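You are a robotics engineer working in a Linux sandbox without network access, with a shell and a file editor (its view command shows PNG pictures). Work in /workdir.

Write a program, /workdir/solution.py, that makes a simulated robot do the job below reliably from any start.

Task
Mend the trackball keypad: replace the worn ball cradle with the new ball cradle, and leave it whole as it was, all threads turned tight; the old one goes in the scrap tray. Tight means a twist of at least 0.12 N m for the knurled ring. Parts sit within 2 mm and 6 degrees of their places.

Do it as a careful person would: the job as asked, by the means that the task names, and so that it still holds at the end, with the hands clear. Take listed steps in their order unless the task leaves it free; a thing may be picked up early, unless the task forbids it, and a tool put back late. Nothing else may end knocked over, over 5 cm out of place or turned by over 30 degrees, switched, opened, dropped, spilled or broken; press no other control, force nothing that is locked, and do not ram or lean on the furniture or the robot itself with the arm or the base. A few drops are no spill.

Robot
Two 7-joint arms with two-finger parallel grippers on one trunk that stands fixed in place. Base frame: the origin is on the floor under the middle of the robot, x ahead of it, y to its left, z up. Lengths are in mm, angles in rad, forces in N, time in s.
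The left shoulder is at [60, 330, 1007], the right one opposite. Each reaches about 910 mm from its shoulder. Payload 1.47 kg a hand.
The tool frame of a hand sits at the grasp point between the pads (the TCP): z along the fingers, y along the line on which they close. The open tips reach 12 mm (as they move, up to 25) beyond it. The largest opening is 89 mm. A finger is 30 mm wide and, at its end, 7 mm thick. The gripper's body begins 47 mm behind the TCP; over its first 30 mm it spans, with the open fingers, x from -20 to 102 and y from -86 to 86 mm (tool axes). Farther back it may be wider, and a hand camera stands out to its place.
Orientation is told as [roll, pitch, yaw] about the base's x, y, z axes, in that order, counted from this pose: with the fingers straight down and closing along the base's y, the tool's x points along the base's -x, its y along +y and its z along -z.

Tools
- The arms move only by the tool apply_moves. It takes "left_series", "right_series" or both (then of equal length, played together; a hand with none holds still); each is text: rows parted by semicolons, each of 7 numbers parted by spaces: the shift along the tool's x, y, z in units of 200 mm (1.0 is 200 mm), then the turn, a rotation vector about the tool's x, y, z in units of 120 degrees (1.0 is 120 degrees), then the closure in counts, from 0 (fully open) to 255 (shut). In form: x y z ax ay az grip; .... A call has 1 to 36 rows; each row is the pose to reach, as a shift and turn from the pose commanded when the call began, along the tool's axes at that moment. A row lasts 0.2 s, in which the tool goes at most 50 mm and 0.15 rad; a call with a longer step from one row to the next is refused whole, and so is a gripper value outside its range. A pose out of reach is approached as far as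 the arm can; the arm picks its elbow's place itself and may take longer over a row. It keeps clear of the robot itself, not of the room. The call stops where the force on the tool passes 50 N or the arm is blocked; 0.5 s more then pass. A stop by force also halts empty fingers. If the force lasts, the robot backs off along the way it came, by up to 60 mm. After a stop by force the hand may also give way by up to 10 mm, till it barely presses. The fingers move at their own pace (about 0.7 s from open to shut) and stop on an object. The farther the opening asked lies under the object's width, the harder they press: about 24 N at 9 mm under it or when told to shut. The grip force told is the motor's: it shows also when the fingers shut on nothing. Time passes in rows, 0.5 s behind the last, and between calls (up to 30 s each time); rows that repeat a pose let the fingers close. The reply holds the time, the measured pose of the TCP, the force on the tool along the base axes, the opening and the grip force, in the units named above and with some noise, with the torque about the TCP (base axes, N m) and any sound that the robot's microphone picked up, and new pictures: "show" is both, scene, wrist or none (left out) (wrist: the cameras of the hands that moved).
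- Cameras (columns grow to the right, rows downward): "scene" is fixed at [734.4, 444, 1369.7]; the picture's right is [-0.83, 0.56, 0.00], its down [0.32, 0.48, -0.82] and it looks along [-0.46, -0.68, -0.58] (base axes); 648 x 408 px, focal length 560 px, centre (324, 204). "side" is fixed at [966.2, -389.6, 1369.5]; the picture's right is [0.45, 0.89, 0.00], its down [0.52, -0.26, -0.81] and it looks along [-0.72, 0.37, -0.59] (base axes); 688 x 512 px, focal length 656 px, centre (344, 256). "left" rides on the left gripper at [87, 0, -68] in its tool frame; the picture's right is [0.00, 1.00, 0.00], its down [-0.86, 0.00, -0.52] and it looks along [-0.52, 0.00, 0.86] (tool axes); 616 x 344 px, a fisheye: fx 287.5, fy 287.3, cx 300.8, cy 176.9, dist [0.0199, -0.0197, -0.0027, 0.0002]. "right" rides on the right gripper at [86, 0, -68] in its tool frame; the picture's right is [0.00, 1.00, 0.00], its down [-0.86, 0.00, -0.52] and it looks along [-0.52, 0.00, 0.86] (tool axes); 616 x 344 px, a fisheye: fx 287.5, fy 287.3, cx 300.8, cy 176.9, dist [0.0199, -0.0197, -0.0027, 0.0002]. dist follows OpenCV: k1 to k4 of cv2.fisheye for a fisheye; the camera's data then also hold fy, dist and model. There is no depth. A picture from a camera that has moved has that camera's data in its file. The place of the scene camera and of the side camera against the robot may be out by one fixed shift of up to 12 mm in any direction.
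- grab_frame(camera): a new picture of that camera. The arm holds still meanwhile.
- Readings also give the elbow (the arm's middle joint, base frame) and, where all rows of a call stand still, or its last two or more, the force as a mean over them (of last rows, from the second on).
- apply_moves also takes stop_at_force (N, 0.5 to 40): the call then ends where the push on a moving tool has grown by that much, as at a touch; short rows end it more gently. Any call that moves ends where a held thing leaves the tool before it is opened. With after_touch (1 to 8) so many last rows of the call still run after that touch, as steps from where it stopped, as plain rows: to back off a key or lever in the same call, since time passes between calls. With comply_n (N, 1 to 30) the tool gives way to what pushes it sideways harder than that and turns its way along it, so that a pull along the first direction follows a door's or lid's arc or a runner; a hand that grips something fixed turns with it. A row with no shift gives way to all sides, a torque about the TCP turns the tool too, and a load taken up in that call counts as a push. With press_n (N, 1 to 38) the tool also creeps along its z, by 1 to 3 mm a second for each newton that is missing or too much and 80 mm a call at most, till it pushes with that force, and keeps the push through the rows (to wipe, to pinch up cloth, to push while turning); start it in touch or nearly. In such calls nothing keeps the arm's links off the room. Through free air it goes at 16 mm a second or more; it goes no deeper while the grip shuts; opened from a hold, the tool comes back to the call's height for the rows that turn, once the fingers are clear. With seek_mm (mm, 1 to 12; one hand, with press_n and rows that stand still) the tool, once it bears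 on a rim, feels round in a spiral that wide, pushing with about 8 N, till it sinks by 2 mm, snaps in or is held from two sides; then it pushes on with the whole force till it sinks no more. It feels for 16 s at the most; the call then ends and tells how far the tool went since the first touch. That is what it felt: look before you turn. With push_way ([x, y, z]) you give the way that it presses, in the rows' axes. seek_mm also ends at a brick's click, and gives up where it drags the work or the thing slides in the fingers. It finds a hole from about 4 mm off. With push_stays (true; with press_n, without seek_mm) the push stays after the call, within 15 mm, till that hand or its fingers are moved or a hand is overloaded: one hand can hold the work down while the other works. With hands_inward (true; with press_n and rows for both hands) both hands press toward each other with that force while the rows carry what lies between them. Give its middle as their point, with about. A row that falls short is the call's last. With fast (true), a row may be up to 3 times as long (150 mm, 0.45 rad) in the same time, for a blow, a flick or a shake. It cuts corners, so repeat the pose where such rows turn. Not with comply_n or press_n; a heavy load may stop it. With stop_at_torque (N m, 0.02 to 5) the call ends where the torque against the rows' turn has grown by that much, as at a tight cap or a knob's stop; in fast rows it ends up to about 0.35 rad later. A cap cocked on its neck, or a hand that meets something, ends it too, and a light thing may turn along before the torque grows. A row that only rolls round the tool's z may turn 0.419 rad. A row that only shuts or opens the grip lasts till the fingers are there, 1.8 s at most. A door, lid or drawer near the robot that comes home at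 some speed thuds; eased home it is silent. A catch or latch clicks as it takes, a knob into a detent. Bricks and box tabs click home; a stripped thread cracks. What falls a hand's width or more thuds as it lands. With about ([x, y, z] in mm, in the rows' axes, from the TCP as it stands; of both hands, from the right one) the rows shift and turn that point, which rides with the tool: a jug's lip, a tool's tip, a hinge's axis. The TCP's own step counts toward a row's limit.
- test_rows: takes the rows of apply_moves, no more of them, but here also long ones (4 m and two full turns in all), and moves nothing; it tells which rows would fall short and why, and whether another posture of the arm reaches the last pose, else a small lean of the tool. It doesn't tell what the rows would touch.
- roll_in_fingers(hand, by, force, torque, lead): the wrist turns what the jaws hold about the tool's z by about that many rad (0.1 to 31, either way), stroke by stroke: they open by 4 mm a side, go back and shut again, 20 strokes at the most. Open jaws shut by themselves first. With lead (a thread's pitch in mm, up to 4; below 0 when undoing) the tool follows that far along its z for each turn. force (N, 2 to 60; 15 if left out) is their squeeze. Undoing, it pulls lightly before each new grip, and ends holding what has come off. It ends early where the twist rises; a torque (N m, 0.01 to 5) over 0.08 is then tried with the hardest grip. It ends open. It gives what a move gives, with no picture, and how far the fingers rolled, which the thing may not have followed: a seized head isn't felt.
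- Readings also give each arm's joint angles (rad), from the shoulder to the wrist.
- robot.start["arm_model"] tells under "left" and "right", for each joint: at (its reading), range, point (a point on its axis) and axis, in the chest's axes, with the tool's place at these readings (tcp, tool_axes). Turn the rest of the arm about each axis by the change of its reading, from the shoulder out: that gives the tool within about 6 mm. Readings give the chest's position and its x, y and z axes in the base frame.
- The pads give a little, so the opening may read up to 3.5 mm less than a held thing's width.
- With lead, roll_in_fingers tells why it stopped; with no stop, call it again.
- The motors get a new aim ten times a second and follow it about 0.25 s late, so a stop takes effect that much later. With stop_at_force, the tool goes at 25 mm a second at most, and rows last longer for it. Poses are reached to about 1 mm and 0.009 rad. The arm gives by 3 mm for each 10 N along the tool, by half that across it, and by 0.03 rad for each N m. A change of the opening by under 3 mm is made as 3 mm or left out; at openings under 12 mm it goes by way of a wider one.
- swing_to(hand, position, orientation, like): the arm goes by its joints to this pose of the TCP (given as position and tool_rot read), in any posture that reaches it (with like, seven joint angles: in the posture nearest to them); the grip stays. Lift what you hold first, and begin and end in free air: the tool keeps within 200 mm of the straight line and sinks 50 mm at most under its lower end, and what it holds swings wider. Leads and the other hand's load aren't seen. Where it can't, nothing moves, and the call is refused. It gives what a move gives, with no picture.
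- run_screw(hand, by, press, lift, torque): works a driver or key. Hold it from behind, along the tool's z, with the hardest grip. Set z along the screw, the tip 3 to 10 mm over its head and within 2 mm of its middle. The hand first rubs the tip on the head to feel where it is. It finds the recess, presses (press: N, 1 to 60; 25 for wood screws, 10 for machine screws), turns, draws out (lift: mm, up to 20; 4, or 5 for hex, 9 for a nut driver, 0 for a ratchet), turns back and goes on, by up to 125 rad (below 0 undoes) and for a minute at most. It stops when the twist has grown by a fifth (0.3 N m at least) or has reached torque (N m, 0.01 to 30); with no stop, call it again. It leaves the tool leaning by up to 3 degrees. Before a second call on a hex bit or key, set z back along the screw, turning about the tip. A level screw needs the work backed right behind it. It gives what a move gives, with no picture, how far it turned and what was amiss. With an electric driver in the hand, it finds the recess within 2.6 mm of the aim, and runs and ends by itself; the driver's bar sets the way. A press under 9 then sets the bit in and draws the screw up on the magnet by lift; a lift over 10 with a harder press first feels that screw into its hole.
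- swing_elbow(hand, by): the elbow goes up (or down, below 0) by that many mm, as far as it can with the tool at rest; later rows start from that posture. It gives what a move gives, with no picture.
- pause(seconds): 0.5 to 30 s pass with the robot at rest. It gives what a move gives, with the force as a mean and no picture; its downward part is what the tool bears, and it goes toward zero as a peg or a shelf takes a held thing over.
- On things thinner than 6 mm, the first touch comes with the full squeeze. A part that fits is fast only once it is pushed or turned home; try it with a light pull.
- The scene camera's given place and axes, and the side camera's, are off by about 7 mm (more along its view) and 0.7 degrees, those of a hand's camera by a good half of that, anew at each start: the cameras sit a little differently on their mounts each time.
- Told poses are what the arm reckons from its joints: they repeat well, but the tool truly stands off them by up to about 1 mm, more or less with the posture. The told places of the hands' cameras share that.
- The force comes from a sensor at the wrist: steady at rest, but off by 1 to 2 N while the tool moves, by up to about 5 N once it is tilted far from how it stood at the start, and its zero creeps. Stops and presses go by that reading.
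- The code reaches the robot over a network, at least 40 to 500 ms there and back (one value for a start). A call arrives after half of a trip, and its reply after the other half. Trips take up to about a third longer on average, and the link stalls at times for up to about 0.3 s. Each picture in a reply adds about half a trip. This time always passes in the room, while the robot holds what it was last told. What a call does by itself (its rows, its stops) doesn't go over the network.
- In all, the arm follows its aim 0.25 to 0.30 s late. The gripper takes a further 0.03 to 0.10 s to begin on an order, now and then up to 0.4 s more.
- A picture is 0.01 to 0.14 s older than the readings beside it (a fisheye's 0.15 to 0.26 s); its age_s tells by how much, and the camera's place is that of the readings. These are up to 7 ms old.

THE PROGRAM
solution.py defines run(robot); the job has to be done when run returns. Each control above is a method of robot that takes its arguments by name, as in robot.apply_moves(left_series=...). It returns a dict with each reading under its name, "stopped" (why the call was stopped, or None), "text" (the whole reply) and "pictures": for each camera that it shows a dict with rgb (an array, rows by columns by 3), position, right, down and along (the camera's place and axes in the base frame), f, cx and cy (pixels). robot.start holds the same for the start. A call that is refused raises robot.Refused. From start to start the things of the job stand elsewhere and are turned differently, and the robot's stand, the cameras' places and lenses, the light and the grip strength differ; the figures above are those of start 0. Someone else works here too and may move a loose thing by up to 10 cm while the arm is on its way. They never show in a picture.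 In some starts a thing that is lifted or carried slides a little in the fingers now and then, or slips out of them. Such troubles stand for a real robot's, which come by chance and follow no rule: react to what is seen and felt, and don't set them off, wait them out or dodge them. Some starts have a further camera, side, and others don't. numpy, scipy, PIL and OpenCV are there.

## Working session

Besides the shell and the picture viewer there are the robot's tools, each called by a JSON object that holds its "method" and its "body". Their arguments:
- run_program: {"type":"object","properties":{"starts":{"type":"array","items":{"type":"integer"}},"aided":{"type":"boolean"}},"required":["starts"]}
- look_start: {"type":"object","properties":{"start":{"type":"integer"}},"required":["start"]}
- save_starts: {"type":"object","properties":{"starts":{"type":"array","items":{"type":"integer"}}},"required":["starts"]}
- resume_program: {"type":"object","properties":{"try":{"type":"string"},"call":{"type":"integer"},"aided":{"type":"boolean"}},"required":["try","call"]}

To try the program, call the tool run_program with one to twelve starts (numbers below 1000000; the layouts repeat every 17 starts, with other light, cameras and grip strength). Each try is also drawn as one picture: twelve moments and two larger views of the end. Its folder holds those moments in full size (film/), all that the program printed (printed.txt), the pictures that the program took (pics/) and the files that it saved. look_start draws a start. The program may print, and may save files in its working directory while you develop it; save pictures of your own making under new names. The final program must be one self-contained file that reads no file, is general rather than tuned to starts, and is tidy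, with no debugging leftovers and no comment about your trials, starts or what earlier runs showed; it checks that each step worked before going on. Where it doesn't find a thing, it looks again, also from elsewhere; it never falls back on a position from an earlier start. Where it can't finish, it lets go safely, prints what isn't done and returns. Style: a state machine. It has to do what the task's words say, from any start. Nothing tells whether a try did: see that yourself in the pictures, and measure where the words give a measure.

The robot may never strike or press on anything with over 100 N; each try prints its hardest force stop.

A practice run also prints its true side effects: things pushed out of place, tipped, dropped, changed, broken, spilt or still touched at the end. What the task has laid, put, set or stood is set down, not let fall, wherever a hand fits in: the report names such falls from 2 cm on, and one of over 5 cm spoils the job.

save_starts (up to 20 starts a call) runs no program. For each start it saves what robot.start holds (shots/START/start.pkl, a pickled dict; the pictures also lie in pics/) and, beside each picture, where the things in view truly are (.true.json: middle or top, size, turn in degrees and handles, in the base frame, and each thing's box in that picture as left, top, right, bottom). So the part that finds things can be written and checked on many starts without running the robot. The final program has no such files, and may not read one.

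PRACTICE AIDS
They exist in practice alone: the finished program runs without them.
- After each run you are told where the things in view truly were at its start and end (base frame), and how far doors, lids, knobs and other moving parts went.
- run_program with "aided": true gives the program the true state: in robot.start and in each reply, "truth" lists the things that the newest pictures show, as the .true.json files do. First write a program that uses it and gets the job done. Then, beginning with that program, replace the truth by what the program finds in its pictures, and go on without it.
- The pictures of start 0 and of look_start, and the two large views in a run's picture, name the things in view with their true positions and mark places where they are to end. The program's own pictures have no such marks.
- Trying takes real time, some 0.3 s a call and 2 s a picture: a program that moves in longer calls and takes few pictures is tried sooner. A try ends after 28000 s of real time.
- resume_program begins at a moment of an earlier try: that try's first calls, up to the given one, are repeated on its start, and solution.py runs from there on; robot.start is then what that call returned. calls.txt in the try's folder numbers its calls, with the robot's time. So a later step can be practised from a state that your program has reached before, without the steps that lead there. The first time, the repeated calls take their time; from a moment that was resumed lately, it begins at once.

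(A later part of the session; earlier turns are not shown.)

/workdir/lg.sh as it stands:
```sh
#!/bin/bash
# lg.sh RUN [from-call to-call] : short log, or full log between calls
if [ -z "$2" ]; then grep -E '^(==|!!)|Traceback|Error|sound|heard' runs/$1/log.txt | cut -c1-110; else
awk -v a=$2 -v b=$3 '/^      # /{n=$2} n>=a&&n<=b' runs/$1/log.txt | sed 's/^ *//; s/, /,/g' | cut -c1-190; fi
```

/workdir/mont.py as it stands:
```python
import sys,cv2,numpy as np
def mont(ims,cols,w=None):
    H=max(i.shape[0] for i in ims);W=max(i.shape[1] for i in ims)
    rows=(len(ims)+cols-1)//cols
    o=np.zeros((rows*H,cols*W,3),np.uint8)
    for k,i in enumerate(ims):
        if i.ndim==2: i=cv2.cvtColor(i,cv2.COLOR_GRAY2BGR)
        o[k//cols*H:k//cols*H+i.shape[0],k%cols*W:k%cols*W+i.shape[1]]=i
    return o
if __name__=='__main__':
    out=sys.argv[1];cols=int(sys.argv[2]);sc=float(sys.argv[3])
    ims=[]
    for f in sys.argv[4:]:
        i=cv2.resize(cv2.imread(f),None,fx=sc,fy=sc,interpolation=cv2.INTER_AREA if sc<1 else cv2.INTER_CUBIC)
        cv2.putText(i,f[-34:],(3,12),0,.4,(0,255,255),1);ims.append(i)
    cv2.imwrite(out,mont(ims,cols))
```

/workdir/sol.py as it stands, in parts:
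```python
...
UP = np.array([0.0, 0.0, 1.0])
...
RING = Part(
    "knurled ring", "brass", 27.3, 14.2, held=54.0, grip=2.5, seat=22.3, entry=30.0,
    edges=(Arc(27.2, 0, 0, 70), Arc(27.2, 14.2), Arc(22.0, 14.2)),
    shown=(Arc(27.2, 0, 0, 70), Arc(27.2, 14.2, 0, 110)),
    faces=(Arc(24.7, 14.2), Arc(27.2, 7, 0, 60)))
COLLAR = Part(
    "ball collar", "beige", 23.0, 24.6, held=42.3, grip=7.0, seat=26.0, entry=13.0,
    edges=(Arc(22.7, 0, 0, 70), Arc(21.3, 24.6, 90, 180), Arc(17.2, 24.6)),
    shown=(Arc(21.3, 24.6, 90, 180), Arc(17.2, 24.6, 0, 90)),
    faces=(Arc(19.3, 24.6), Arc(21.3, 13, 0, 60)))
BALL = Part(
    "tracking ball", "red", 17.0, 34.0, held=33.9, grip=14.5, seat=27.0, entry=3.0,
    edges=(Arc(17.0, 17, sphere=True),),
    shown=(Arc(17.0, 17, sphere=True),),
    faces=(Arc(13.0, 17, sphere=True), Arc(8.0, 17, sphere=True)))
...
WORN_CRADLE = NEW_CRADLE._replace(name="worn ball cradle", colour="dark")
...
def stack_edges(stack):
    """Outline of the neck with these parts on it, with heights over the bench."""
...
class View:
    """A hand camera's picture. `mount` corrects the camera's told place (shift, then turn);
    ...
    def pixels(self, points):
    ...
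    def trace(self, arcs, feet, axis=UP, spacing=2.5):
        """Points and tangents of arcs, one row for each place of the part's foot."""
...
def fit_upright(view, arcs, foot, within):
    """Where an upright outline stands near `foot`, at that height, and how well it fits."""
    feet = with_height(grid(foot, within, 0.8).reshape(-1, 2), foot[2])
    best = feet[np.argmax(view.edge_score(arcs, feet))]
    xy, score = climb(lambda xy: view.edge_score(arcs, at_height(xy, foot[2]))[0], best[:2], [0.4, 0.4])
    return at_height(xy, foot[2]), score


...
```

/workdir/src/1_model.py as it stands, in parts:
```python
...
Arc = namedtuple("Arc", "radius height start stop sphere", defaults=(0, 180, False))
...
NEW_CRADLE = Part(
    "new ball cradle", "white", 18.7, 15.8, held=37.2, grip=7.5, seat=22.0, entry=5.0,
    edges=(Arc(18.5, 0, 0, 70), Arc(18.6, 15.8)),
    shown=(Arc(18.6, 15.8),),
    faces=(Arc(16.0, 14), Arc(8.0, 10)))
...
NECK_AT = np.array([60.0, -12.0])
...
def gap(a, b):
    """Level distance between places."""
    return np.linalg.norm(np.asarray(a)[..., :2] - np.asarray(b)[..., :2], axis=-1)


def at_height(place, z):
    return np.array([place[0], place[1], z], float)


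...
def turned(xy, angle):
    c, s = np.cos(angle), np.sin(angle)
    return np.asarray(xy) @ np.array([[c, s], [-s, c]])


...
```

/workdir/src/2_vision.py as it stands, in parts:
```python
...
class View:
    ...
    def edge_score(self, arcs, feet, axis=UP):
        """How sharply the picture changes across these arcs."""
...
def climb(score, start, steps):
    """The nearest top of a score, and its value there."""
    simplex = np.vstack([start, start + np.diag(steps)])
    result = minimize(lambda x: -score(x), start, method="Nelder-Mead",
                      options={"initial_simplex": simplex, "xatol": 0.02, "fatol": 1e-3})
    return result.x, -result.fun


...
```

```bash
cd /workdir && cat > lib.py <<'E'
from sol import *
import pickle
from mont import mont
def load(run): return pickle.load(open(f'runs/{run}/pics.pkl','rb'))
def mk(p,mount=None): return View(p,p['mount'] if mount is None else mount,p['screens'])
def crop(v,centre,half=60,sc=4,draw=(),label=''):
    u,w=v.pixels(np.array(centre,float)).round().astype(int)
    im=np.ascontiguousarray(np.uint8(np.clip(v.balanced*1.15,0,1)*255)[:,:,::-1])
    im=cv2.resize(cv2.getRectSubPix(im,(2*half+1,2*half+1),(float(u),float(w))),None,fx=sc,fy=sc,interpolation=cv2.INTER_CUBIC)
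    for pts in draw:
        for q in v.pixels(pts).reshape(-1,2):
            cv2.circle(im,tuple(np.int32(((q-[u,w]+half+.5)*sc-.5)*16)),14,(0,255,0),-1,cv2.LINE_AA,4)
    cv2.putText(im,str(label),(3,12),0,.45,(0,255,255),1);return im
def save(ims,cols): cv2.imwrite('v/a.png',mont(ims,cols))
np.set_printoptions(precision=2,suppress=True,linewidth=170)
E
cat > t6.py <<'E'
from lib import *
ps=load('011_start4')
k=[i for i,p in enumerate(ps) if p['tag'].startswith('unscrew')]
m=ps[k[-1]]['mount'];arcs=stack_edges([WORN_CRADLE,BALL,COLLAR,RING]);ims=[]
for i in k[1:7]:
    v=mk(ps[i],m);f,s=fit_upright(v,arcs,np.array([597,-114,800.]),4);print(i,ps[i]['point'],f,s)
    ims.append(crop(v,f+35*UP,50,4,[v.trace(arcs,f)[0]],i))
save(ims,3)
E
python3 t6.py
```

```text
5 [ 599.95 -109.59  875.7 ] [ 596.51 -112.42  800.  ] 1.8841853455753932
6 [ 599.9 -109.6  876.5] [ 596.67 -112.48  800.  ] 1.8136640746803703
7 [ 600.2 -108.6  876.4] [ 596.6  -112.43  800.  ] 1.7888587376354987
8 [ 570.5 -109.4  969.9] [ 596.38 -112.48  800.  ] 1.9297244717199644
9 [570.37 -49.16 969.9 ] [ 596.43 -112.33  800.  ] 2.00502996737661
10 [ 570.15 -169.7   970.  ] [ 596.31 -112.78  800.  ] 1.90623820924568
```

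View /workdir/v/a.png

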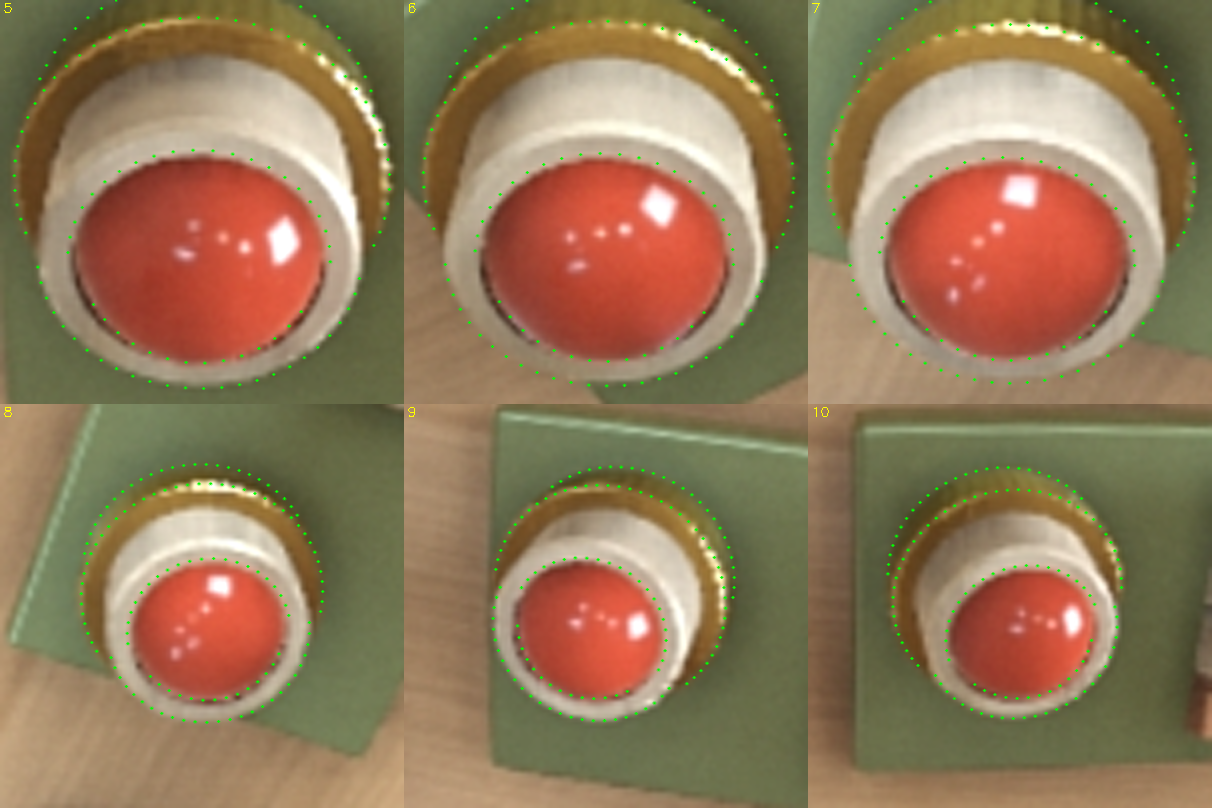

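```bash
cd /workdir && cat > t7.py <<'E'
from lib import *
import sys
P={p.name:p for p in (RING,COLLAR,BALL,NEW_CRADLE,WORN_CRADLE)}
for run in sys.argv[1:]:
    ps=load(run);print(run,ps[-1]['mount']*[1,1,1,57,57,57])
    for i,p in enumerate(ps):
        if p['part'] and not p['tag'].startswith(('recover','give')):
            part=P[p['part']];v=mk(p);A=p['axes']
            x,s=climb(lambda x:v.edge_score(part.edges,p['foot']+A@x,-A[:,2])[0],np.zeros(3),[.5,.5,.5])
            t=p['truth'].get(part.name.replace('new ',''))
            print('  ',i,part.name[:12],x,round(s,2),'told-truth',(p['foot']+part.height/2*UP-t[0]) if t else '')
E
python3 t7.py 011_start0 011_start1 011_start2 011_start4
```

```text
011_start0 [-2.87  4.85 -4.47 -0.09  0.14  0.29]
   14 knurled ring [-1.09  0.9   1.43] 1.66 told-truth [ 0.63 -0.35 -0.26]
   18 ball collar [-3.27  0.93  3.3 ] 1.63 told-truth [0.03 0.08 0.24]
   23 tracking bal [-1.59  0.77  1.14] 2.06 told-truth [ 1.23  0.18 -0.66]
   27 worn ball cr [-2.23  0.82  1.57] 1.78 told-truth [ 0.79 -0.43 -0.26]
   32 new ball cra [-0.13  1.14  1.17] 2.03 told-truth [-0.07 -0.83  0.24]
   36 tracking bal [-1.73  1.02  1.97] 1.96 told-truth [ 0.44 -0.69  0.14]
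   40 ball collar [-1.96  1.11  1.55] 1.57 told-truth [ 0.24 -0.32  0.34]
   44 knurled ring [-1.62  0.54  1.69] 1.73 told-truth [ 0.86 -0.32  0.54]
   49 knurled ring [-2.36  0.98  1.85] 1.74 told-truth [ 0.53 -0.11  0.04]
011_start1 [ 3.65 -5.09 -2.97 -0.27 -0.09 -0.46]
   14 knurled ring [-0.85 -0.12  1.14] 1.71 told-truth [1.13 0.63 0.55]
   18 ball collar [-2.24  0.05  2.74] 1.69 told-truth [ 1.68 -0.17  0.25]
   22 tracking bal [-1.36  0.29  1.2 ] 2.04 told-truth [ 1.01  0.2  -0.05]
   26 worn ball cr [-0.49  0.08  0.38] 1.77 told-truth [ 0.82 -0.09 -0.05]
   39 new ball cra [-0.23  0.79  0.83] 2.0 told-truth [ 1.25 -0.9   0.05]
   43 tracking bal [-1.88  0.14  1.74] 1.94 told-truth [ 0.78 -0.23 -0.05]
   47 ball collar [-0.12  0.42  0.25] 1.67 told-truth [ 0.81  0.34 -0.15]
   51 knurled ring [-1.44  0.06  1.6 ] 1.72 told-truth [1.03 0.24 0.65]
011_start2 [ 1.5   0.21  6.68 -0.27 -0.11 -0.11]
   18 knurled ring [-1.13 -0.44  0.96] 1.54 told-truth [1.28 0.5  0.18]
   22 ball collar [-2.14 -0.64  1.84] 1.54 told-truth [ 0.56  0.71 -0.12]
   26 tracking bal [-1.98  0.32  1.15] 1.98 told-truth [ 0.56  0.6  -0.02]
   30 worn ball cr [-0.97  0.43  0.53] 1.79 told-truth [0.97 0.26 0.08]
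   35 new ball cra [ 0.21 -0.15 -0.24] 1.82 told-truth [ 1.66  0.44 -0.42]
   40 new ball cra [-0.21  0.1  -0.21] 1.82 told-truth [1.87 0.26 0.08]
   44 tracking bal [-1.24 -0.27  1.92] 1.77 told-truth [1.16 0.34 0.28]
   48 ball collar [-0.48 -0.62  0.61] 1.63 told-truth [1.21 0.95 0.48]
   56 knurled ring [-0.85 -0.17  1.33] 1.63 told-truth [1.6  0.7  0.18]
011_start4 [-0.45  1.07 -7.96 -0.14 -0.37 -0.42]
   19 knurled ring [-1.97  1.15  2.12] 1.72 told-truth [0.39 0.2  0.13]
   23 ball collar [-2.77  1.5   2.24] 1.6 told-truth [ 0.68  0.26 -0.57]
   27 tracking bal [-0.52  0.92  0.67] 2.24 told-truth [-0.32  0.26 -2.27]
   31 worn ball cr [-1.07  1.47  1.65] 1.92 told-truth [0.27 0.11 0.34]
```

```bash
cd /workdir && cat > ins.py <<'E'
import re,sys
for run in sys.argv[1:]:
    st=None;out=[];T={}
    for l in open(f'runs/{run}/log.txt'):
        m=re.match(r' +TRUE (.*) \[(.*)\] (\S+) (\S+)',l)
        if m: T[m[1]]=([int(float(x)) for x in m[2].split(',')],m[4])
        if l.startswith('=='):
            if st: print(run[-7:],st,' '.join(out))
            m=re.match(r'== insert (.*) (right|left)',l);st=m and m[1].replace('new ','');out=[]
        elif st and 'stopped' in l:
            m=re.search(r'\[(.*?)\].*F \[(.*?)\]',l);out.append('%s@%d/t%s(%s)'%(m[1].replace(' ',''),T[st][0][2],T[st][1],m[2].split(', ')[2]))
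E
python3 ins.py 011_start0 011_start1 011_start2;  ./lg.sh 011_start2 52 68 | grep -v 'pic\|tracking\|collar' | cut -c1-140
```

```text
_start0 ball cradle 468.9,-181.0,858.3@834/t0(0.2) 469.1,-181.1,858.4@834/t0(0.1) 469.8,-182.0,858.1@834/t1(0.2) 468.1,-181.7,858.2@834/t0(-0.2) 468.5,-180.8,858.4@834/t0(0.0) 468.8,-181.9,858.0@834/t1(0.1) 468.5,-180.2,858.3@834/t0(0.2) 469.7,-182.5,857.9@834/t0(-0.2) 471.2,-182.4,858.3@834/t1(0.0) 466.9,-180.9,858.1@834/t0(0.0) 470.2,-180.7,858.2@834/t0(0.8) 468.0,-183.3,855.8@832/t1(-0.5)
_start0 tracking ball 468.6,-182.2,867.5@845/t2(0.2)
_start0 ball collar 469.9,-181.8,869.0@850/t0(0.3) 469.4,-181.7,869.1@850/t0(-0.3) 470.3,-181.1,869.2@850/t0(0.2) 468.8,-181.8,868.3@849/t0(-0.3) 469.2,-180.9,869.4@850/t0(0.2) 469.5,-182.7,857.4@838/t0(-0.1)
_start0 knurled ring 469.9,-181.4,857.9@840/t0(-0.2) 469.7,-182.1,850.4@832/t1(-0.8) 471.2,-181.9,852.0@834/t1(-0.5) 469.4,-182.2,850.5@832/t1(-1.0) 470.1,-180.8,850.7@833/t1(0.7) 469.3,-182.4,849.1@831/t1(-0.5) 469.1,-180.9,851.8@834/t1(-0.3) 470.4,-182.4,851.0@833/t1(-1.2) 471.3,-181.8,852.5@835/t2(0.5) 467.9,-181.1,851.0@833/t0(-0.3) 470.6,-180.6,852.5@834/t0(0.3) 469.5,-183.5,849.2@831/t0(-1.2) 468.8,-180.5,851.0@833/t1(-0.4) 469.9,-183.1,852.2@834/t1(-1.2)
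_start0 knurled ring 469.5,-183.5,850.0@832/t0(-0.2) 469.2,-183.0,846.8@829/t0(0.9)
_start1 ball cradle 592.2,-73.3,856.9@833/t0(0.5) 592.0,-73.3,854.3@830/t0(1.2)
_start1 tracking ball 592.9,-73.0,867.9@844/t0(0.7)
_start1 ball collar 591.9,-72.8,856.9@838/t0(0.5)
_start1 knurled ring 591.4,-73.6,846.9@829/t0(-0.6)
_start2 ball cradle 
_start2 ball cradle 485.8,-20.3,854.4@830/t0(1.1)
_start2 tracking ball 485.9,-20.7,866.7@844/t1(1.2)
_start2 ball collar 485.8,-20.6,856.8@838/t0(1.0)
_start2 knurled ring 485.9,-20.3,847.0@829/t0(0.0)
# 52 r [486.3,-21.6,847.4] [-0.002,0.002,0.374] F [-3.7,-0.5,1.1] Tz -0.03 w 54.9  
# 53 r [487.0,-21.2,847.1] [0.004,-0.002,0.374] F [-0.2,0.5,0.1] Tz 0.0 w 64.4  
# 54 r [486.8,-21.5,846.4] [0.005,0.002,-0.929] F [-0.3,0.5,0.2] Tz 0.0 w 64.4  
# 55 r [486.3,-21.6,846.3] [0.004,0.002,-0.927] F [-1.8,-0.8,0.5] Tz -0.02 w 54.3  
TRUE knurled ring [487.0,-21.0,829.0] -83.0 0
# 56 r [486.4,-21.2,846.7] [0.002,-0.002,0.379] F [-0.1,0.2,0.1] Tz 0.0 w 54.3  
TRUE knurled ring [487.0,-21.0,835.0] -83.0 0
# 57 r [486.5,-21.1,852.2] [0.002,-0.002,0.377] F [-0.1,0.3,-1.0] Tz 0.0 w 54.3  
TRUE trackball keypad [515.0,33.0,814.0] -107.0 0
TRUE knurled ring [486.0,-21.0,829.0] -80.0 0
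# 58 r [487.1,-21.2,846.5] [0.004,0.0,0.377] F [-0.1,0.1,0.0] Tz -0.01 w 54.0 stopped in row 8 (right hand): the force on the tool changed b
# 59 r [487.1,-21.2,846.5] [0.004,0.0,0.377] F [-0.1,0.4,-0.1] Tz -0.01 w 63.6  
== fetch knurled ring right call 59 t 136.3
# 60 r [486.6,-21.2,899.5] [0.004,-0.002,0.377] F [-0.3,0.3,-0.2] Tz -0.01 w 66.4  
# 61 r [415.8,-21.0,1032.9] [-0.007,0.002,0.468] F [0.2,0.1,-0.1] Tz -0.01 w 66.4  
free_spot [486.61,-21.31,800.28] (.) -> [410.61,62.69,800.28]
# 62 r [486.6,-21.0,899.4] [0.0,-0.002,0.374] F [0.1,0.5,0.0] Tz 0.0 w 66.4  
find_plate keypad [520.1,35.6,4.42] 120 800.28 -> [521.6,37.1,4.4]
fit_upright .. [491.65,-16.26,800.28] 10 -> ([486.68,-20.76,800.28] 1.83)
sight_neck  -> [486.68,-20.76,800.28]
choose_grip knurled ring [486.68,-20.76,822.58] [410.61,62.69,800.28] a free spot on the bench -> (0.38 0.59 0.00)
# 63 r [486.5,-20.8,899.4] [0.0,-0.002,0.374] F [-0.1,0.4,0.0] Tz 0.0 w 66.4  
# 64 r [486.4,-20.7,847.7] [0.0,-0.002,0.374] F [0.0,0.2,-0.1] Tz 0.0 w 66.4  
# 65 r [486.8,-20.9,847.8] [-0.002,-0.002,0.372] F [0.8,-1.3,0.6] Tz -0.02 w 54.0  
hold knurled ring [486.68,-20.76,822.58] -> None
TRUE trackball keypad [514.0,33.0,814.0] -107.0 0
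TRUE knurled ring [486.0,-20.0,832.0] -80.0 1
# 66 r [486.6,-20.2,851.0] [0.0,0.0,0.374] F [-2.1,-1.0,4.2] Tz -0.01 w 54.0 stopped in row 3 (right hand): the force on the tool changed by
!! TROUBLE the knurled ring sticks call 66
== recover knurled ring right call 66 t 149.3
TRUE knurled ring [486.0,-21.0,870.0] -80.0 0
# 67 r [486.6,-20.2,888.4] [0.0,-0.002,0.374] F [-0.2,0.5,-0.8] Tz -0.01 w 54.0  
TRUE knurled ring [486.0,-21.0,878.0] -80.0 0
# 68 r [486.6,-20.4,896.9] [-0.002,-0.002,0.374] F [-0.2,0.1,-0.9] Tz -0.01 w 54.0  
TRUE knurled ring [446.0,-21.0,933.0] -80.0 1
```

```bash
cd /workdir && for s in 0 1 2 4; do echo $s; awk '/TRUE trackball/{k=$4 $5 $7} /^==/{st=$2" "$3" "$4} /sight_neck/{print st, $3,$4, "keypad",k}' runs/011_start$s/log.txt | python3 -c "
import sys,re,numpy as np
for l in sys.stdin:
    n=[float(x) for x in re.findall(r'-?\d+\.?\d*',l)]
    a=np.radians(n[4]);t=np.array(n[2:4])+[60*np.cos(a)+12*np.sin(a),60*np.sin(a)-12*np.cos(a)]
    print('  ',l[:18],n[:2],np.round(np.array(n[:2])-t,1))
"; done
```

```text
0
   unscrew knurled ri [468.48, -184.14] [-0.3  1.1]
   fetch knurled ring [469.74, -182.33] [1.  1.9]
   fetch ball collar  [469.36, -181.59] [1.5 1.2]
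   fetch tracking bal [469.22, -181.58] [1.4 1.2]
   fetch worn ball [4 [469.05, -182.09] [1.2 0.7]
   fetch new ball [46 [468.99, -181.84] [1.2 0.9]
   fetch tracking bal [468.39, -181.85] [0.6 0.9]
   fetch ball collar  [469.3, -181.63] [1.5 1.1]
   fetch knurled ring [469.87, -181.48] [2.1 1.3]
   fetch knurled ring [468.67, -183.85] [ 0.9 -1.1]
   tighten right call [469.07, -182.77] [ 1.3 -0. ]
1
   unscrew knurled ri [590.85, -73.19] [0.8 0.8]
   fetch knurled ring [592.4, -72.48] [1.3 0.4]
   fetch ball collar  [592.66, -72.51] [1.6 0.4]
   fetch tracking bal [592.18, -72.38] [1.1 0.5]
   fetch worn ball [5 [592.07, -72.97] [ 1.  -0.1]
   fetch new ball [59 [592.23, -72.61] [1.2 0.3]
   fetch new ball [59 [592.38, -73.19] [ 1.3 -0.3]
   fetch tracking bal [592.23, -72.61] [1.2 0.3]
   fetch ball collar  [591.85, -73.1] [ 0.8 -0.2]
   fetch knurled ring [591.71, -72.97] [ 0.6 -0.1]
   tighten right call [591.62, -73.47] [0.6 0.4]
   tighten right call [591.46, -75.42] [-0.6  0.5]
2
   unscrew knurled ri [486.61, -21.31] [0.6 0.6]
   fetch knurled ring [486.68, -20.76] [0.7 0.1]
   fetch ball collar  [486.14, -20.3] [1.2 0.6]
   fetch tracking bal [485.75, -20.58] [0.8 0.3]
   fetch worn ball [4 [486.14, -20.91] [ 1.2 -0. ]
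   fetch new ball [48 [485.36, -20.78] [0.4 0.1]
   fetch new ball [48 [485.48, -20.74] [0.5 0.1]
   fetch tracking bal [485.73, -20.72] [0.7 0.1]
   fetch ball collar  [485.77, -20.61] [0.8 0.3]
   fetch knurled ring [485.43, -20.74] [0.4 0.1]
   fetch knurled ring [485.69, -20.5] [0.7 0.4]
   tighten right call [484.94, -20.53] [-0.   0.3]
   tighten right call [485.57, -22.1] [0.6 0.8]
4
   unscrew knurled ri [596.22, -112.12] [-0.1  1.7]
   fetch knurled ring [596.11, -110.4] [-1.2  2.4]
   fetch ball collar  [596.43, -108.23] [-0.8  1.6]
   fetch tracking bal [596.27, -107.33] [0.  2.5]
   fetch worn ball [5 [596.05, -107.38] [-0.2  2.4]
   fetch new ball [59 [595.07, -107.69] [-1.2  2.1]
   fetch new ball [59 [595.6, -107.69] [-0.7  2.1]
   fetch new ball [59 [595.51, -108.05] [-0.8  1.8]
   fetch new ball [59 [595.24, -107.36] [-1.   1.5]
   fetch new ball [59 [595.3, -107.59] [-1.   1.2]
   fetch new ball [59 [595.05, -107.27] [-1.2  1.5]
   fetch new ball [59 [595.17, -107.2] [-1.1  1.6]
   fetch new ball [59 [595.15, -107.3] [-1.1  1.5]
```

```bash
cd /workdir && ./lg.sh 011_start2 192 206 | grep -v 'pic\|tracking\|collar\|fit_up' | cut -c1-140;  ./lg.sh 011_start2 142 143 | grep 'find_pl\|keypad'; python3 - <<'E'
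import json,glob,numpy as np
for s in range(17):
    th={}
    for f in glob.glob(f'shots/{s}/pics/*.true.json'):
        for t in json.load(open(f))['things']: th[t['name']]=np.array(t['centre'])
    L=th.get('switch opener lever')
    if L is None: L=th['parts dish']+[171,155,0]
    print(s,'lever',L[:2],*[(n[:6],(th[n]-L)[:2].astype(int).tolist()) for n in('tracking ball','ball cradle','scrap tray','parts dish') if n in th])
E
```

```text
# 192 r [485.7,-20.6,856.8] [0.002,0.002,0.375] F [0.1,0.1,0.6] Tz -0.01 w 52.1  
# 193 r [485.7,-20.4,899.3] [0.0,-0.005,0.384] F [0.1,0.4,0.4] Tz -0.01 w 66.1  
== fetch knurled ring right call 193 t 402.4
# 194 r [485.6,-20.4,899.1] [0.0,-0.005,0.384] F [0.2,0.3,0.6] Tz -0.01 w 66.1  
find_plate keypad [520.1,35.6,4.4] 120 800.28 -> [520.1,37.1,4.4]
sight_neck  -> [485.43,-20.74,800.28]
# 195 r [402.3,-88.8,873.2] [0.002,0.002,0.368] F [0.2,0.4,0.6] Tz -0.01 w 66.1  
find_part knurled ring [402.51,-88.7,800.28] 130 <lambda> -> [403.05,-89.03,800.28]
choose_grip knurled ring [403.05,-89.03,800.28] [485.43,-20.74,800.28] the keypad's neck -> (0.36 0.38 0.00)
# 196 r [403.6,-89.3,873.2] [0.002,0.002,0.367] F [0.1,0.2,0.5] Tz 0.0 w 66.1  
TRUE knurled ring [401.0,4.0,807.0] -78.0 0
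# 197 r [403.0,-89.0,825.0] [-0.002,-0.005,0.358] F [0.2,0.2,0.9] Tz 0.0 w 66.1  
# 198 r [403.0,-89.0,825.1] [-0.002,-0.006,0.36] F [0.1,0.0,0.7] Tz 0.0 w 44.0  
!! TROUBLE the fingers didn't find the knurled ring call 198
== recover knurled ring right call 198 t 411.9
# 199 r [402.8,-89.3,899.6] [0.0,-0.007,0.359] F [0.1,0.3,0.5] Tz -0.01 w 44.0  
== fetch knurled ring right call 199 t 414.3
# 200 r [485.1,-20.2,898.9] [0.0,0.002,0.379] F [0.1,0.3,0.5] Tz -0.01 w 66.1  
find_plate keypad [520.1,37.1,4.4] 120 800.28 -> [520.1,37.1,4.4]
sight_neck  -> [485.69,-20.5,800.28]
# 201 r [402.3,-89.1,872.9] [0.0,-0.002,0.36] F [0.3,0.4,0.5] Tz -0.01 w 66.1  
find_part knurled ring [403.05,-89.03,800.28] 130 <lambda> -> None
# 202 r [402.6,-89.1,899.1] [0.0,-0.002,0.361] F [0.2,0.3,0.5] Tz -0.01 w 66.1  
# 203 r [333.1,-89.0,1033.2] [0.0,0.002,0.476] F [0.3,0.3,0.6] Tz -0.01 w 66.1  
find_part knurled ring [409.73,-125.42,1095.68] 340 <lambda> -> [401.82,3.38,800.28]
# 204 r [401.8,3.8,873.1] [-0.005,0.002,0.522] F [0.1,0.3,0.8] Tz 0.0 w 66.1  
find_part knurled ring [401.82,3.38,800.28] 130 <lambda> -> [401.92,4.09,800.28]
choose_grip knurled ring [401.92,4.09,800.28] [485.69,-20.5,800.28] the keypad's neck -> (0.52 0.38 0.00)
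# 205 r [401.8,3.8,873.3] [-0.005,0.002,0.522] F [0.1,0.2,0.7] Tz -0.01 w 66.1  
# 206 r [402.1,4.4,824.8] [-0.005,0.004,0.522] F [0.0,0.3,0.9] Tz 0.0 w 66.1  
find_plate keypad [520.1,35.6,4.4] 30 800.28 -> None
!! TROUBLE the keypad has been moved call 143Traceback (most recent call last):
  File "<stdin>", line 5, in <module>
KeyError: 'centre'
```

```bash
cd /workdir && python3 - <<'E'
import json,glob,numpy as np
from lib import *
ims=[]
for s in range(17):
    th={}
    for f in glob.glob(f'shots/{s}/pics/*.true.json'):
        for t in json.load(open(f))['things']:
            if 'centre' in t: th[t['name']]=np.array(t['centre'])
    L=th.get('switch opener lever')
    if L is None: L=th['parts dish']+[171,155,0]
    print(s,L[:2].astype(int).tolist(),*['%s%s'%(n.split()[1][:4],(th[n]-L)[:2].astype(int).tolist()) for n in('tracking ball','ball cradle','scrap tray','parts dish') if n in th])
    ims.append(cv2.resize(cv2.imread(f'shots/{s}/pics/000_right.png'),None,fx=.5,fy=.5,interpolation=cv2.INTER_AREA))
save(ims[:16],4)
E
```

```text
0 [751, -140] ball[-283, -45] crad[-132, 37] tray[-266, 195] dish[-171, -155]
1 [751, -40] ball[-161, -34] crad[-301, -270] tray[-307, 70] dish[-171, -155]
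2 [701, 10] ball[-215, -32] crad[-286, -177] tray[-266, 195] dish[-171, -155]Traceback (most recent call last):
  File "<stdin>", line 10, in <module>
KeyError: 'parts dish'
```

View /workdir/v/a.png

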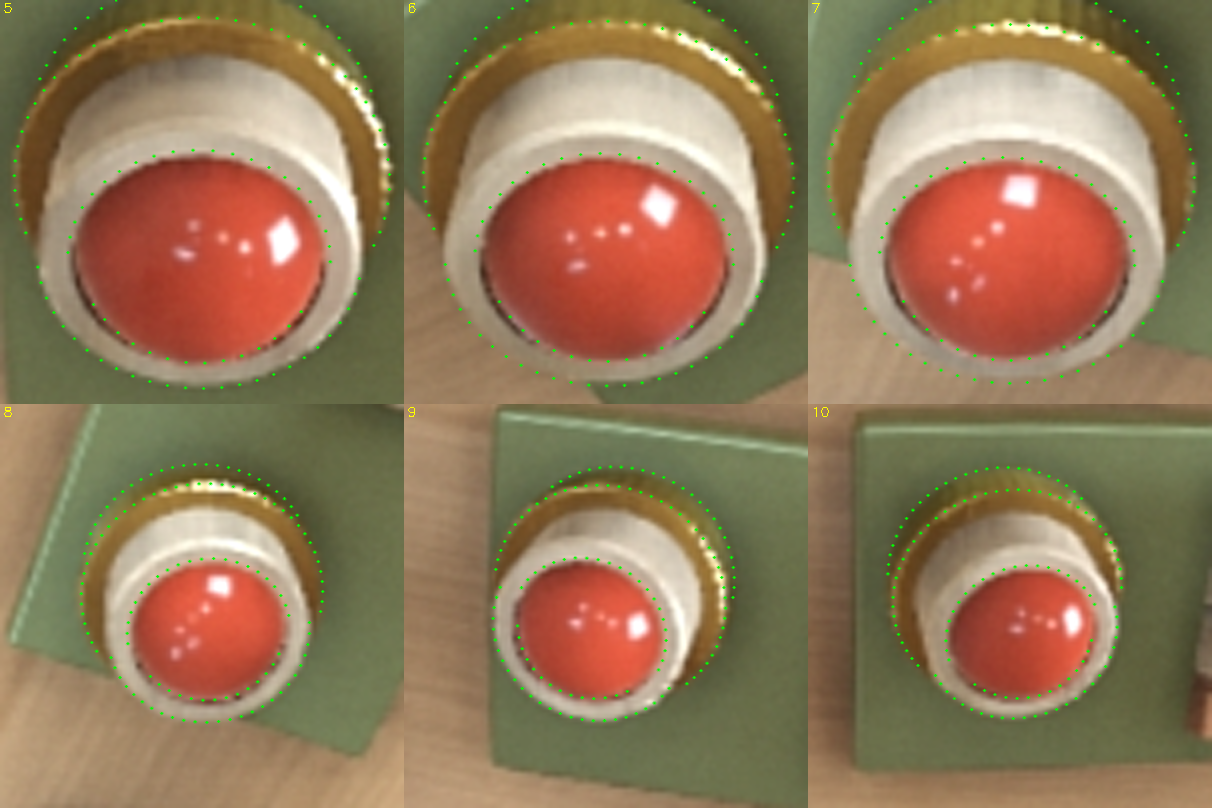

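```bash
cd /workdir && python3 - <<'E'
import json,glob,numpy as np
from lib import *
ims=[]
for s in range(17):
    th={}
    for f in glob.glob(f'shots/{s}/pics/*.true.json'):
        for t in json.load(open(f))['things']:
            if 'centre' in t: th[t['name']]=np.array(t['centre'])
    L=th.get('switch opener lever')
    if L is None: L=th['electric screwdriver']+[206,-297,0]
    print(s,L[:2].astype(int).tolist(),*['%s%s'%(n.split()[1][:4],(th[n]-L)[:2].astype(int).tolist()) for n in('tracking ball','ball cradle','scrap tray','parts dish') if n in th])
    ims.append(cv2.resize(cv2.imread(f'shots/{s}/pics/000_right.png'),None,fx=.5,fy=.5,interpolation=cv2.INTER_AREA))
save(ims[:16],4)
E
```

```text
0 [751, -140] ball[-283, -45] crad[-132, 37] tray[-266, 195] dish[-171, -155]
1 [751, -40] ball[-161, -34] crad[-301, -270] tray[-307, 70] dish[-171, -155]
2 [701, 10] ball[-215, -32] crad[-286, -177] tray[-266, 195] dish[-171, -155]
3 [851, -40] ball[-221, -45] crad[-168, -248] tray[-266, 195]
4 [801, -90] ball[-204, -24] crad[-298, -55] tray[-266, 195] dish[-171, -155]
5 [751, -90] ball[-231, -37] crad[-266, -144] tray[-266, 195] dish[-171, -155]
6 [851, 60] ball[-275, -50] crad[-271, -232] tray[-266, 195] dish[-171, -155]
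7 [751, 60] ball[-250, -55] crad[-272, -177] tray[-266, 195] dish[-171, -155]
8 [701, -90] ball[-248, -25] crad[-298, -170] tray[-266, 195] dish[-171, -155]
9 [701, 60] ball[-169, -38] crad[-265, -35] tray[-266, 195] dish[-171, -155]
10 [701, 10] ball[-187, -28] crad[-266, -141] tray[-266, 195] dish[-171, -155]
11 [801, -40] ball[-179, -51] crad[-291, -183] tray[-266, 195] dish[-171, -155]
12 [751, 10] ball[-227, -28] crad[-334, 46] tray[-266, 195] dish[-171, -155]
13 [851, -90] ball[-281, -30] crad[-248, -125] tray[-266, 195] dish[-171, -155]Traceback (most recent call last):
  File "<stdin>", line 10, in <module>
KeyError: 'electric screwdriver'
```

```bash
cd /workdir && python3 - <<'E'
import json,glob,numpy as np
from lib import *
ims=[]
for s in range(17):
    th={}
    for f in glob.glob(f'shots/{s}/pics/*.true.json'):
        for t in json.load(open(f))['things']:
            if 'centre' in t: th[t['name']]=np.array(t['centre'])
    L=th['scrap tray']+[266,-195,0]
    if s>13: print(s,L[:2].astype(int).tolist(),*['%s%s'%(n.split()[1][:4],(th[n]-L)[:2].astype(int).tolist()) for n in('tracking ball','ball cradle','scrap tray','parts dish') if n in th])
    ims.append(cv2.resize(cv2.imread(f'shots/{s}/pics/000_right.png'),None,fx=.5,fy=.5,interpolation=cv2.INTER_AREA))
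save(ims[:16],4)
E
```

```text
14 [851, 10] ball[-165, -2] crad[-252, -28] tray[-266, 195] dish[-171, -155]
15 [851, 60] ball[-176, -26] crad[-250, -198] tray[-266, 195] dish[-171, -155]
16 [751, -40] ball[-273, -50] crad[-308, -133] tray[-266, 195] dish[-171, -155]
```

View /workdir/v/a.png

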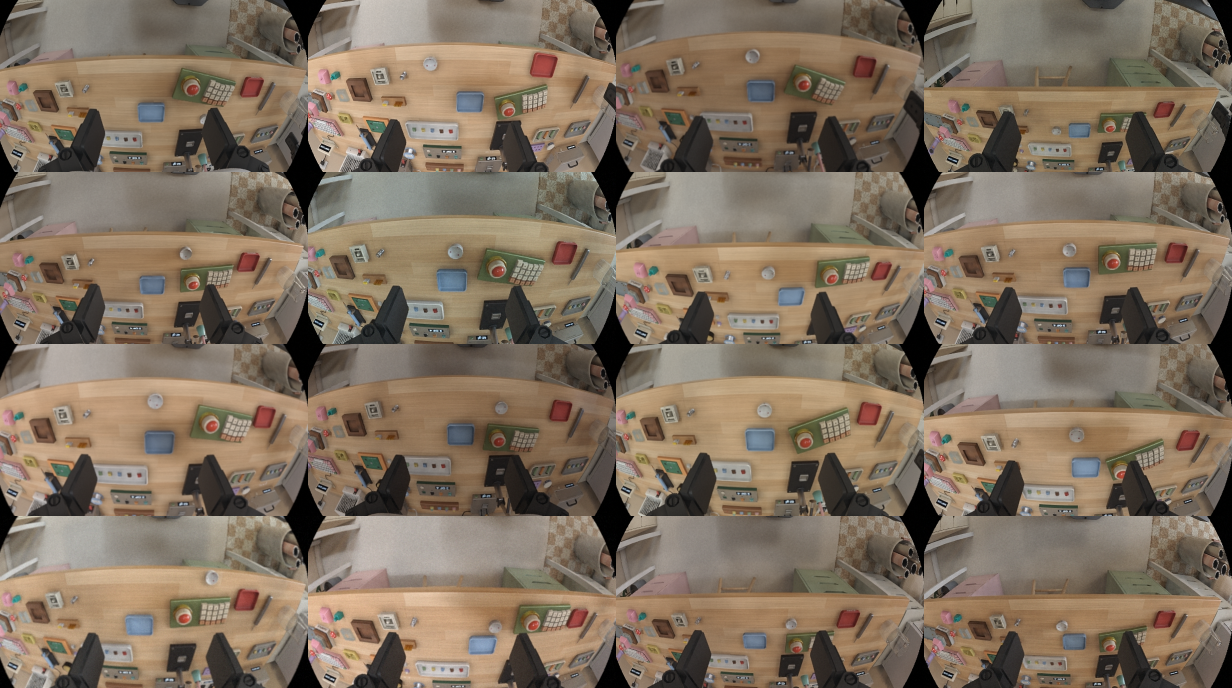

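```bash
cd /workdir
cat > t8.py <<'E'
from lib import *
import sys,glob
runs=sys.argv[1:]
P={p.name.replace('new ',''):p for p in (RING,COLLAR,BALL,NEW_CRADLE,WORN_CRADLE)}
data={n:[] for n in P}
for run in runs:
    ps=load(run)
    for p in ps:
        if not p['mount'].any(): continue
        v=mk(p)
        for n,part in P.items():
            t=p['truth'].get(n)
            if not t or t[2]>1: continue
            c=np.array(t[0]);held=p['part']==part.name
            if gap(c,p['point'])>12 or p['point'][2]>900: continue
            if held: f=p['foot'].copy()
            elif c[2]-part.height/2<806: f=at_height(c,800 if c[2]-part.height/2<802 else 804)
            else: continue
            if held and p['tag'].startswith('insert'): continue
            data[n].append([v,f,held])
for n,part in P.items():
    arcs=list(part.edges)
    for it in range(3):
        for d in data[n]: d[1],_=fit_upright(d[0],arcs,d[1],2.4)
        for k,a in enumerate(arcs):
            free_h=not(a.sphere or a.height==0)
            mkarc=lambda x:a._replace(radius=x[0],height=x[1] if free_h else a.height)
            x,s=climb(lambda x:np.mean([d[0].edge_score([mkarc(x)],d[1])[0] for d in data[n]]),np.array([a.radius,a.height]),[.3,.3])
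            arcs[k]=mkarc(x)
    print(n,len(data[n]),sum(d[2] for d in data[n]),[(round(a.radius,2),round(a.height,2),round(float(np.mean([d[0].edge_score([a],d[1])[0] for d in data[n]])),2)) for a in arcs])
    # map of edge strength over (radius,height), near / side / far
    if part is not BALL:
        rs=np.arange(8,30,.25);hs=np.arange(-2,28,.25);ims=[]
        for (a0,a1) in((0,180),):
            M=np.zeros((len(hs),len(rs)))
            for d in data[n][:8]:
                for j,r in enumerate(rs):
                    M[:,j]+=d[0].edge_score([Arc(r,0,a0,a1)],d[1]+hs[:,None]*UP)
            M=M/M.max();im=cv2.applyColorMap(np.uint8(255*M[::-1]**2),cv2.COLORMAP_JET)
            im=cv2.resize(im,None,fx=3,fy=3,interpolation=cv2.INTER_NEAREST);cv2.putText(im,n,(3,12),0,.45,(255,255,255),1)
            globals().setdefault('IMS',[]).append(im)
            from scipy.ndimage import maximum_filter
            pk=np.argwhere((M==maximum_filter(M,7))&(M>.55));print('    peaks',[(rs[j].item(),hs[i].item(),M[i,j].round(2).item()) for i,j in pk])
E
python3 t8.py 010_start0 011_start0 011_start1 011_start2 011_start4
```

```text
knurled ring 20 8 [(np.float64(26.95), 0, 1.64), (np.float64(26.53), np.float64(14.16), 1.74), (np.float64(21.96), np.float64(13.91), 1.62)]
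    peaks [(26.0, -2.0, 0.86), (16.75, -0.75, 0.55), (18.25, 1.75, 0.56), (27.75, 2.0, 0.7), (22.25, 3.0, 0.78), (24.5, 8.75, 0.69), (25.0, 10.0, 0.69), (22.0, 14.0, 0.91), (26.5, 14.25, 1.0), (23.5, 17.0, 0.76), (18.25, 20.5, 0.58), (14.5, 24.0, 0.56)]
ball collar 13 5 [(np.float64(22.98), 0, 1.6), (np.float64(20.94), np.float64(24.21), 1.83), (np.float64(16.58), np.float64(24.81), 1.97)]
    peaks [(22.0, -2.0, 0.71), (23.25, 3.25, 0.63), (21.75, 3.75, 0.59), (26.5, 11.5, 0.57), (22.0, 17.25, 0.57), (19.75, 20.0, 0.65), (21.25, 23.75, 0.83), (16.5, 24.75, 1.0), (20.25, 25.0, 0.79)]
tracking ball 8 3 [(np.float64(16.75), 17, 2.15)]
ball cradle 17 3 [(np.float64(18.44), 0, 1.4), (np.float64(18.86), np.float64(15.82), 1.95)]
    peaks [(19.25, 1.5, 0.67), (12.5, 7.25, 0.58), (15.25, 8.5, 0.56), (14.0, 9.75, 0.6), (18.75, 15.75, 1.0), (13.25, 24.0, 0.57), (10.5, 27.25, 0.56)]
worn ball cradle 13 5 [(np.float64(18.66), 0, 1.85), (np.float64(18.58), np.float64(15.82), 1.85)]
    peaks [(17.75, -2.0, 0.72), (10.25, -1.75, 0.55), (9.0, 0.5, 0.58), (19.0, 0.75, 0.73), (20.25, 3.75, 0.76), (10.25, 6.75, 0.87), (15.0, 11.25, 0.93), (18.5, 15.75, 1.0), (21.5, 21.25, 0.56), (24.25, 26.5, 0.55)]
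```

```bash
cd /workdir && cat > t9.py <<'E'
from lib import *
from scipy.ndimage import maximum_filter
import sys
ims=[];data={}
for run in ('011_start0','011_start1','011_start2'):
    for p in load(run):
        T=p['truth']
        if not p['mount'].any(): continue
        k=T['trackball keypad'];neck=at_height(k[0][:2]+turned(NECK_AT,np.radians(k[1])),800)
        if gap(neck,p['point'])>6 or p['point'][2]>890: continue
        stack=[q for q in (WORN_CRADLE,NEW_CRADLE,BALL,COLLAR,RING) if p['part']!=q.name and (t:=T.get(q.name.replace('new ',''))) and gap(t[0],neck)<4]
        v=mk(p);key=(len(stack),bool(p['part']))
        if p['part']:
            ims.append(crop(v,neck+38*UP,75,2,[],p['part']))
        else: data.setdefault(key,[]).append((v,fit_upright(v,stack_edges(stack),neck,3)[0]))
for key,ds in sorted(data.items()):
  print(key,len(ds))
  for a0,a1 in((0,80),(100,180)):
    rs=np.arange(1,30,.25);hs=np.arange(14,56,.25);M=np.zeros((len(hs),len(rs)))
    for v,f in ds[:6]:
        for j,r in enumerate(rs): M[:,j]+=v.edge_score([Arc(r,0,a0,a1)],f+hs[:,None]*UP)/len(ds[:6])
    pk=np.argwhere((M==maximum_filter(M,13))&(M>1.35));print('    ',a0,[(rs[j].item(),hs[i].item(),M[i,j].round(2).item()) for i,j in pk if rs[j]>12])
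save(ims[:12],4)
E
python3 t9.py
```

```text
(0, False) 5
     0 [(23.25, 19.5, 1.78), (23.25, 29.25, 1.36)]
     100 [(24.5, 19.75, 1.54), (19.0, 27.0, 1.68), (22.0, 27.0, 1.68)]
(1, False) 9
     0 [(23.0, 18.25, 1.67), (18.75, 18.5, 1.35), (13.25, 24.75, 1.57), (22.0, 25.5, 1.48), (19.5, 27.5, 1.48), (13.0, 28.5, 1.58), (19.5, 39.75, 1.8)]
     100 [(19.0, 37.5, 2.04)]
(2, False) 12
     0 [(23.0, 18.0, 1.69), (21.5, 23.0, 1.47), (23.25, 28.75, 1.51), (16.5, 39.25, 1.89), (21.25, 48.75, 1.62), (17.0, 51.0, 1.6)]
     100 [(14.75, 52.75, 2.14)]
(3, False) 14
     0 [(23.75, 19.75, 1.4), (21.0, 20.25, 1.49), (23.0, 25.25, 1.54), (21.75, 31.5, 1.58), (26.25, 33.25, 1.55), (21.75, 50.25, 1.7), (16.5, 50.5, 2.43)]
     100 [(24.0, 40.75, 1.7), (21.5, 49.5, 2.03), (17.25, 50.0, 2.14)]
(4, False) 13
     0 [(19.75, 17.25, 1.38), (27.0, 19.75, 1.79), (21.75, 33.25, 2.0), (27.75, 34.25, 1.84), (26.75, 44.25, 1.43), (22.0, 49.0, 1.73), (16.75, 49.5, 2.37)]
     100 [(24.5, 39.75, 1.67), (21.75, 48.25, 1.98), (17.25, 49.0, 2.13), (14.5, 52.25, 2.05)]
```

View /workdir/v/a.png

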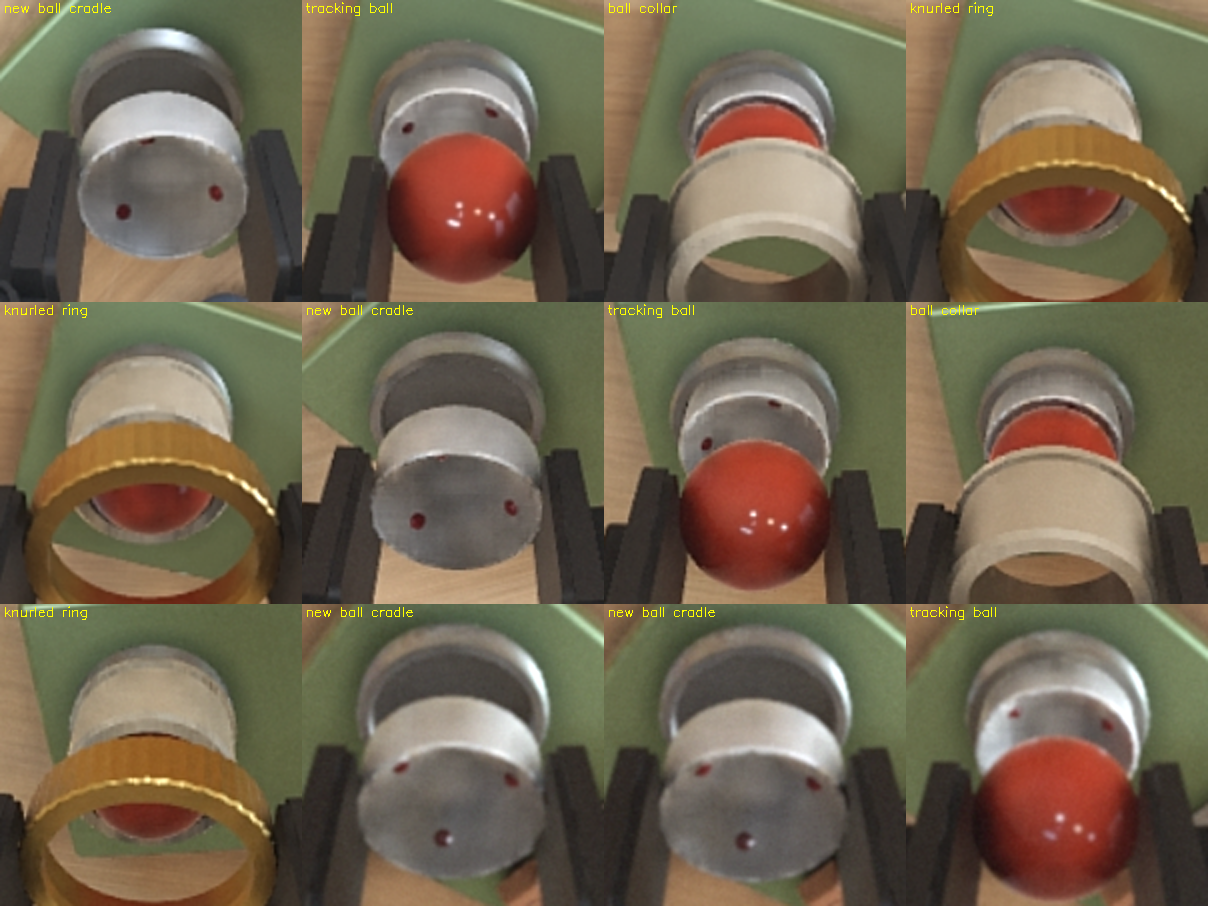

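```bash
cd /workdir && cat > t10.py <<'E'
from lib import *
ims=[];data={}
for run in ('010_start0','011_start0','011_start1','011_start2','011_start4'):
    for p in load(run):
        T=p['truth']
        if not p['mount'].any() or p['part']: continue
        k=T['trackball keypad'];neck=at_height(k[0][:2]+turned(NECK_AT,np.radians(k[1])),800)
        if gap(neck,p['point'])>6 or p['point'][2]>890: continue
        stack=[q for q in (WORN_CRADLE,NEW_CRADLE,BALL,COLLAR,RING) if (t:=T.get(q.name.replace('new ',''))) and gap(t[0],neck)<4]
        if RING in stack and T['knurled ring'][0][2]>825.5: continue
        data.setdefault(len(stack),[]).append([mk(p),neck+[1,.5,0]])
F=Arc(23,18,0,80)
M={0:[F,Arc(22.6,26,100,180),Arc(19.3,26),Arc(2,22)],1:[F,Arc(18.75,37.8)],2:[F,Arc(16.75,44,60,180,True),Arc(16.5,37.8,0,60)],
3:[F,Arc(21,50.2,90,180),Arc(16.6,50.8,0,90),Arc(16.75,44,130,180,True)],4:[Arc(27,18,0,70),Arc(26.6,32.2,0,110),Arc(21.6,32.2,0,70),Arc(21,50.2,90,180),Arc(16.6,50.8,0,90),Arc(16.75,44,130,180,True)]}
for n,arcs in M.items():
    ds=data[n][:12]
    for it in range(3):
        for d in ds: d[1],_=fit_upright(d[0],arcs,d[1],2.4)
        for k,a in enumerate(arcs):
            x,s=climb(lambda x:np.mean([d[0].edge_score([a._replace(radius=x[0])],d[1])[0] for d in ds]),np.array([a.radius]),[.3]);arcs[k]=a._replace(radius=float(x[0]))
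    print(n,len(ds),[(round(a.radius,2),a.height,round(float(np.mean([d[0].edge_score([a],d[1])[0] for d in ds])),2)) for a in arcs])
    v,f=ds[-1] if n else ds[3];ims.append(crop(v,f+(22+4*n)*UP,55,3,[v.trace(arcs,f)[0]],n))
save(ims,3)
E
python3 t10.py
```

```text
0 12 [(22.87, 18, 1.81), (22.34, 26, 1.68), (19.49, 26, 1.48), (2.79, 22, 2.06)]
1 11 [(23.04, 18, 1.73), (18.79, 37.8, 1.89)]
2 12 [(23.34, 18, 1.71), (16.84, 44, 2.11), (16.12, 37.8, 1.9)]
3 12 [(22.81, 18, 1.53), (21.15, 50.2, 2.02), (16.62, 50.8, 2.37), (17.03, 44, 2.1)]
4 7 [(26.62, 18, 1.63), (26.64, 32.2, 1.72), (21.83, 32.2, 2.01), (21.06, 50.2, 1.98), (16.75, 50.8, 2.34), (16.98, 44, 2.11)]
```

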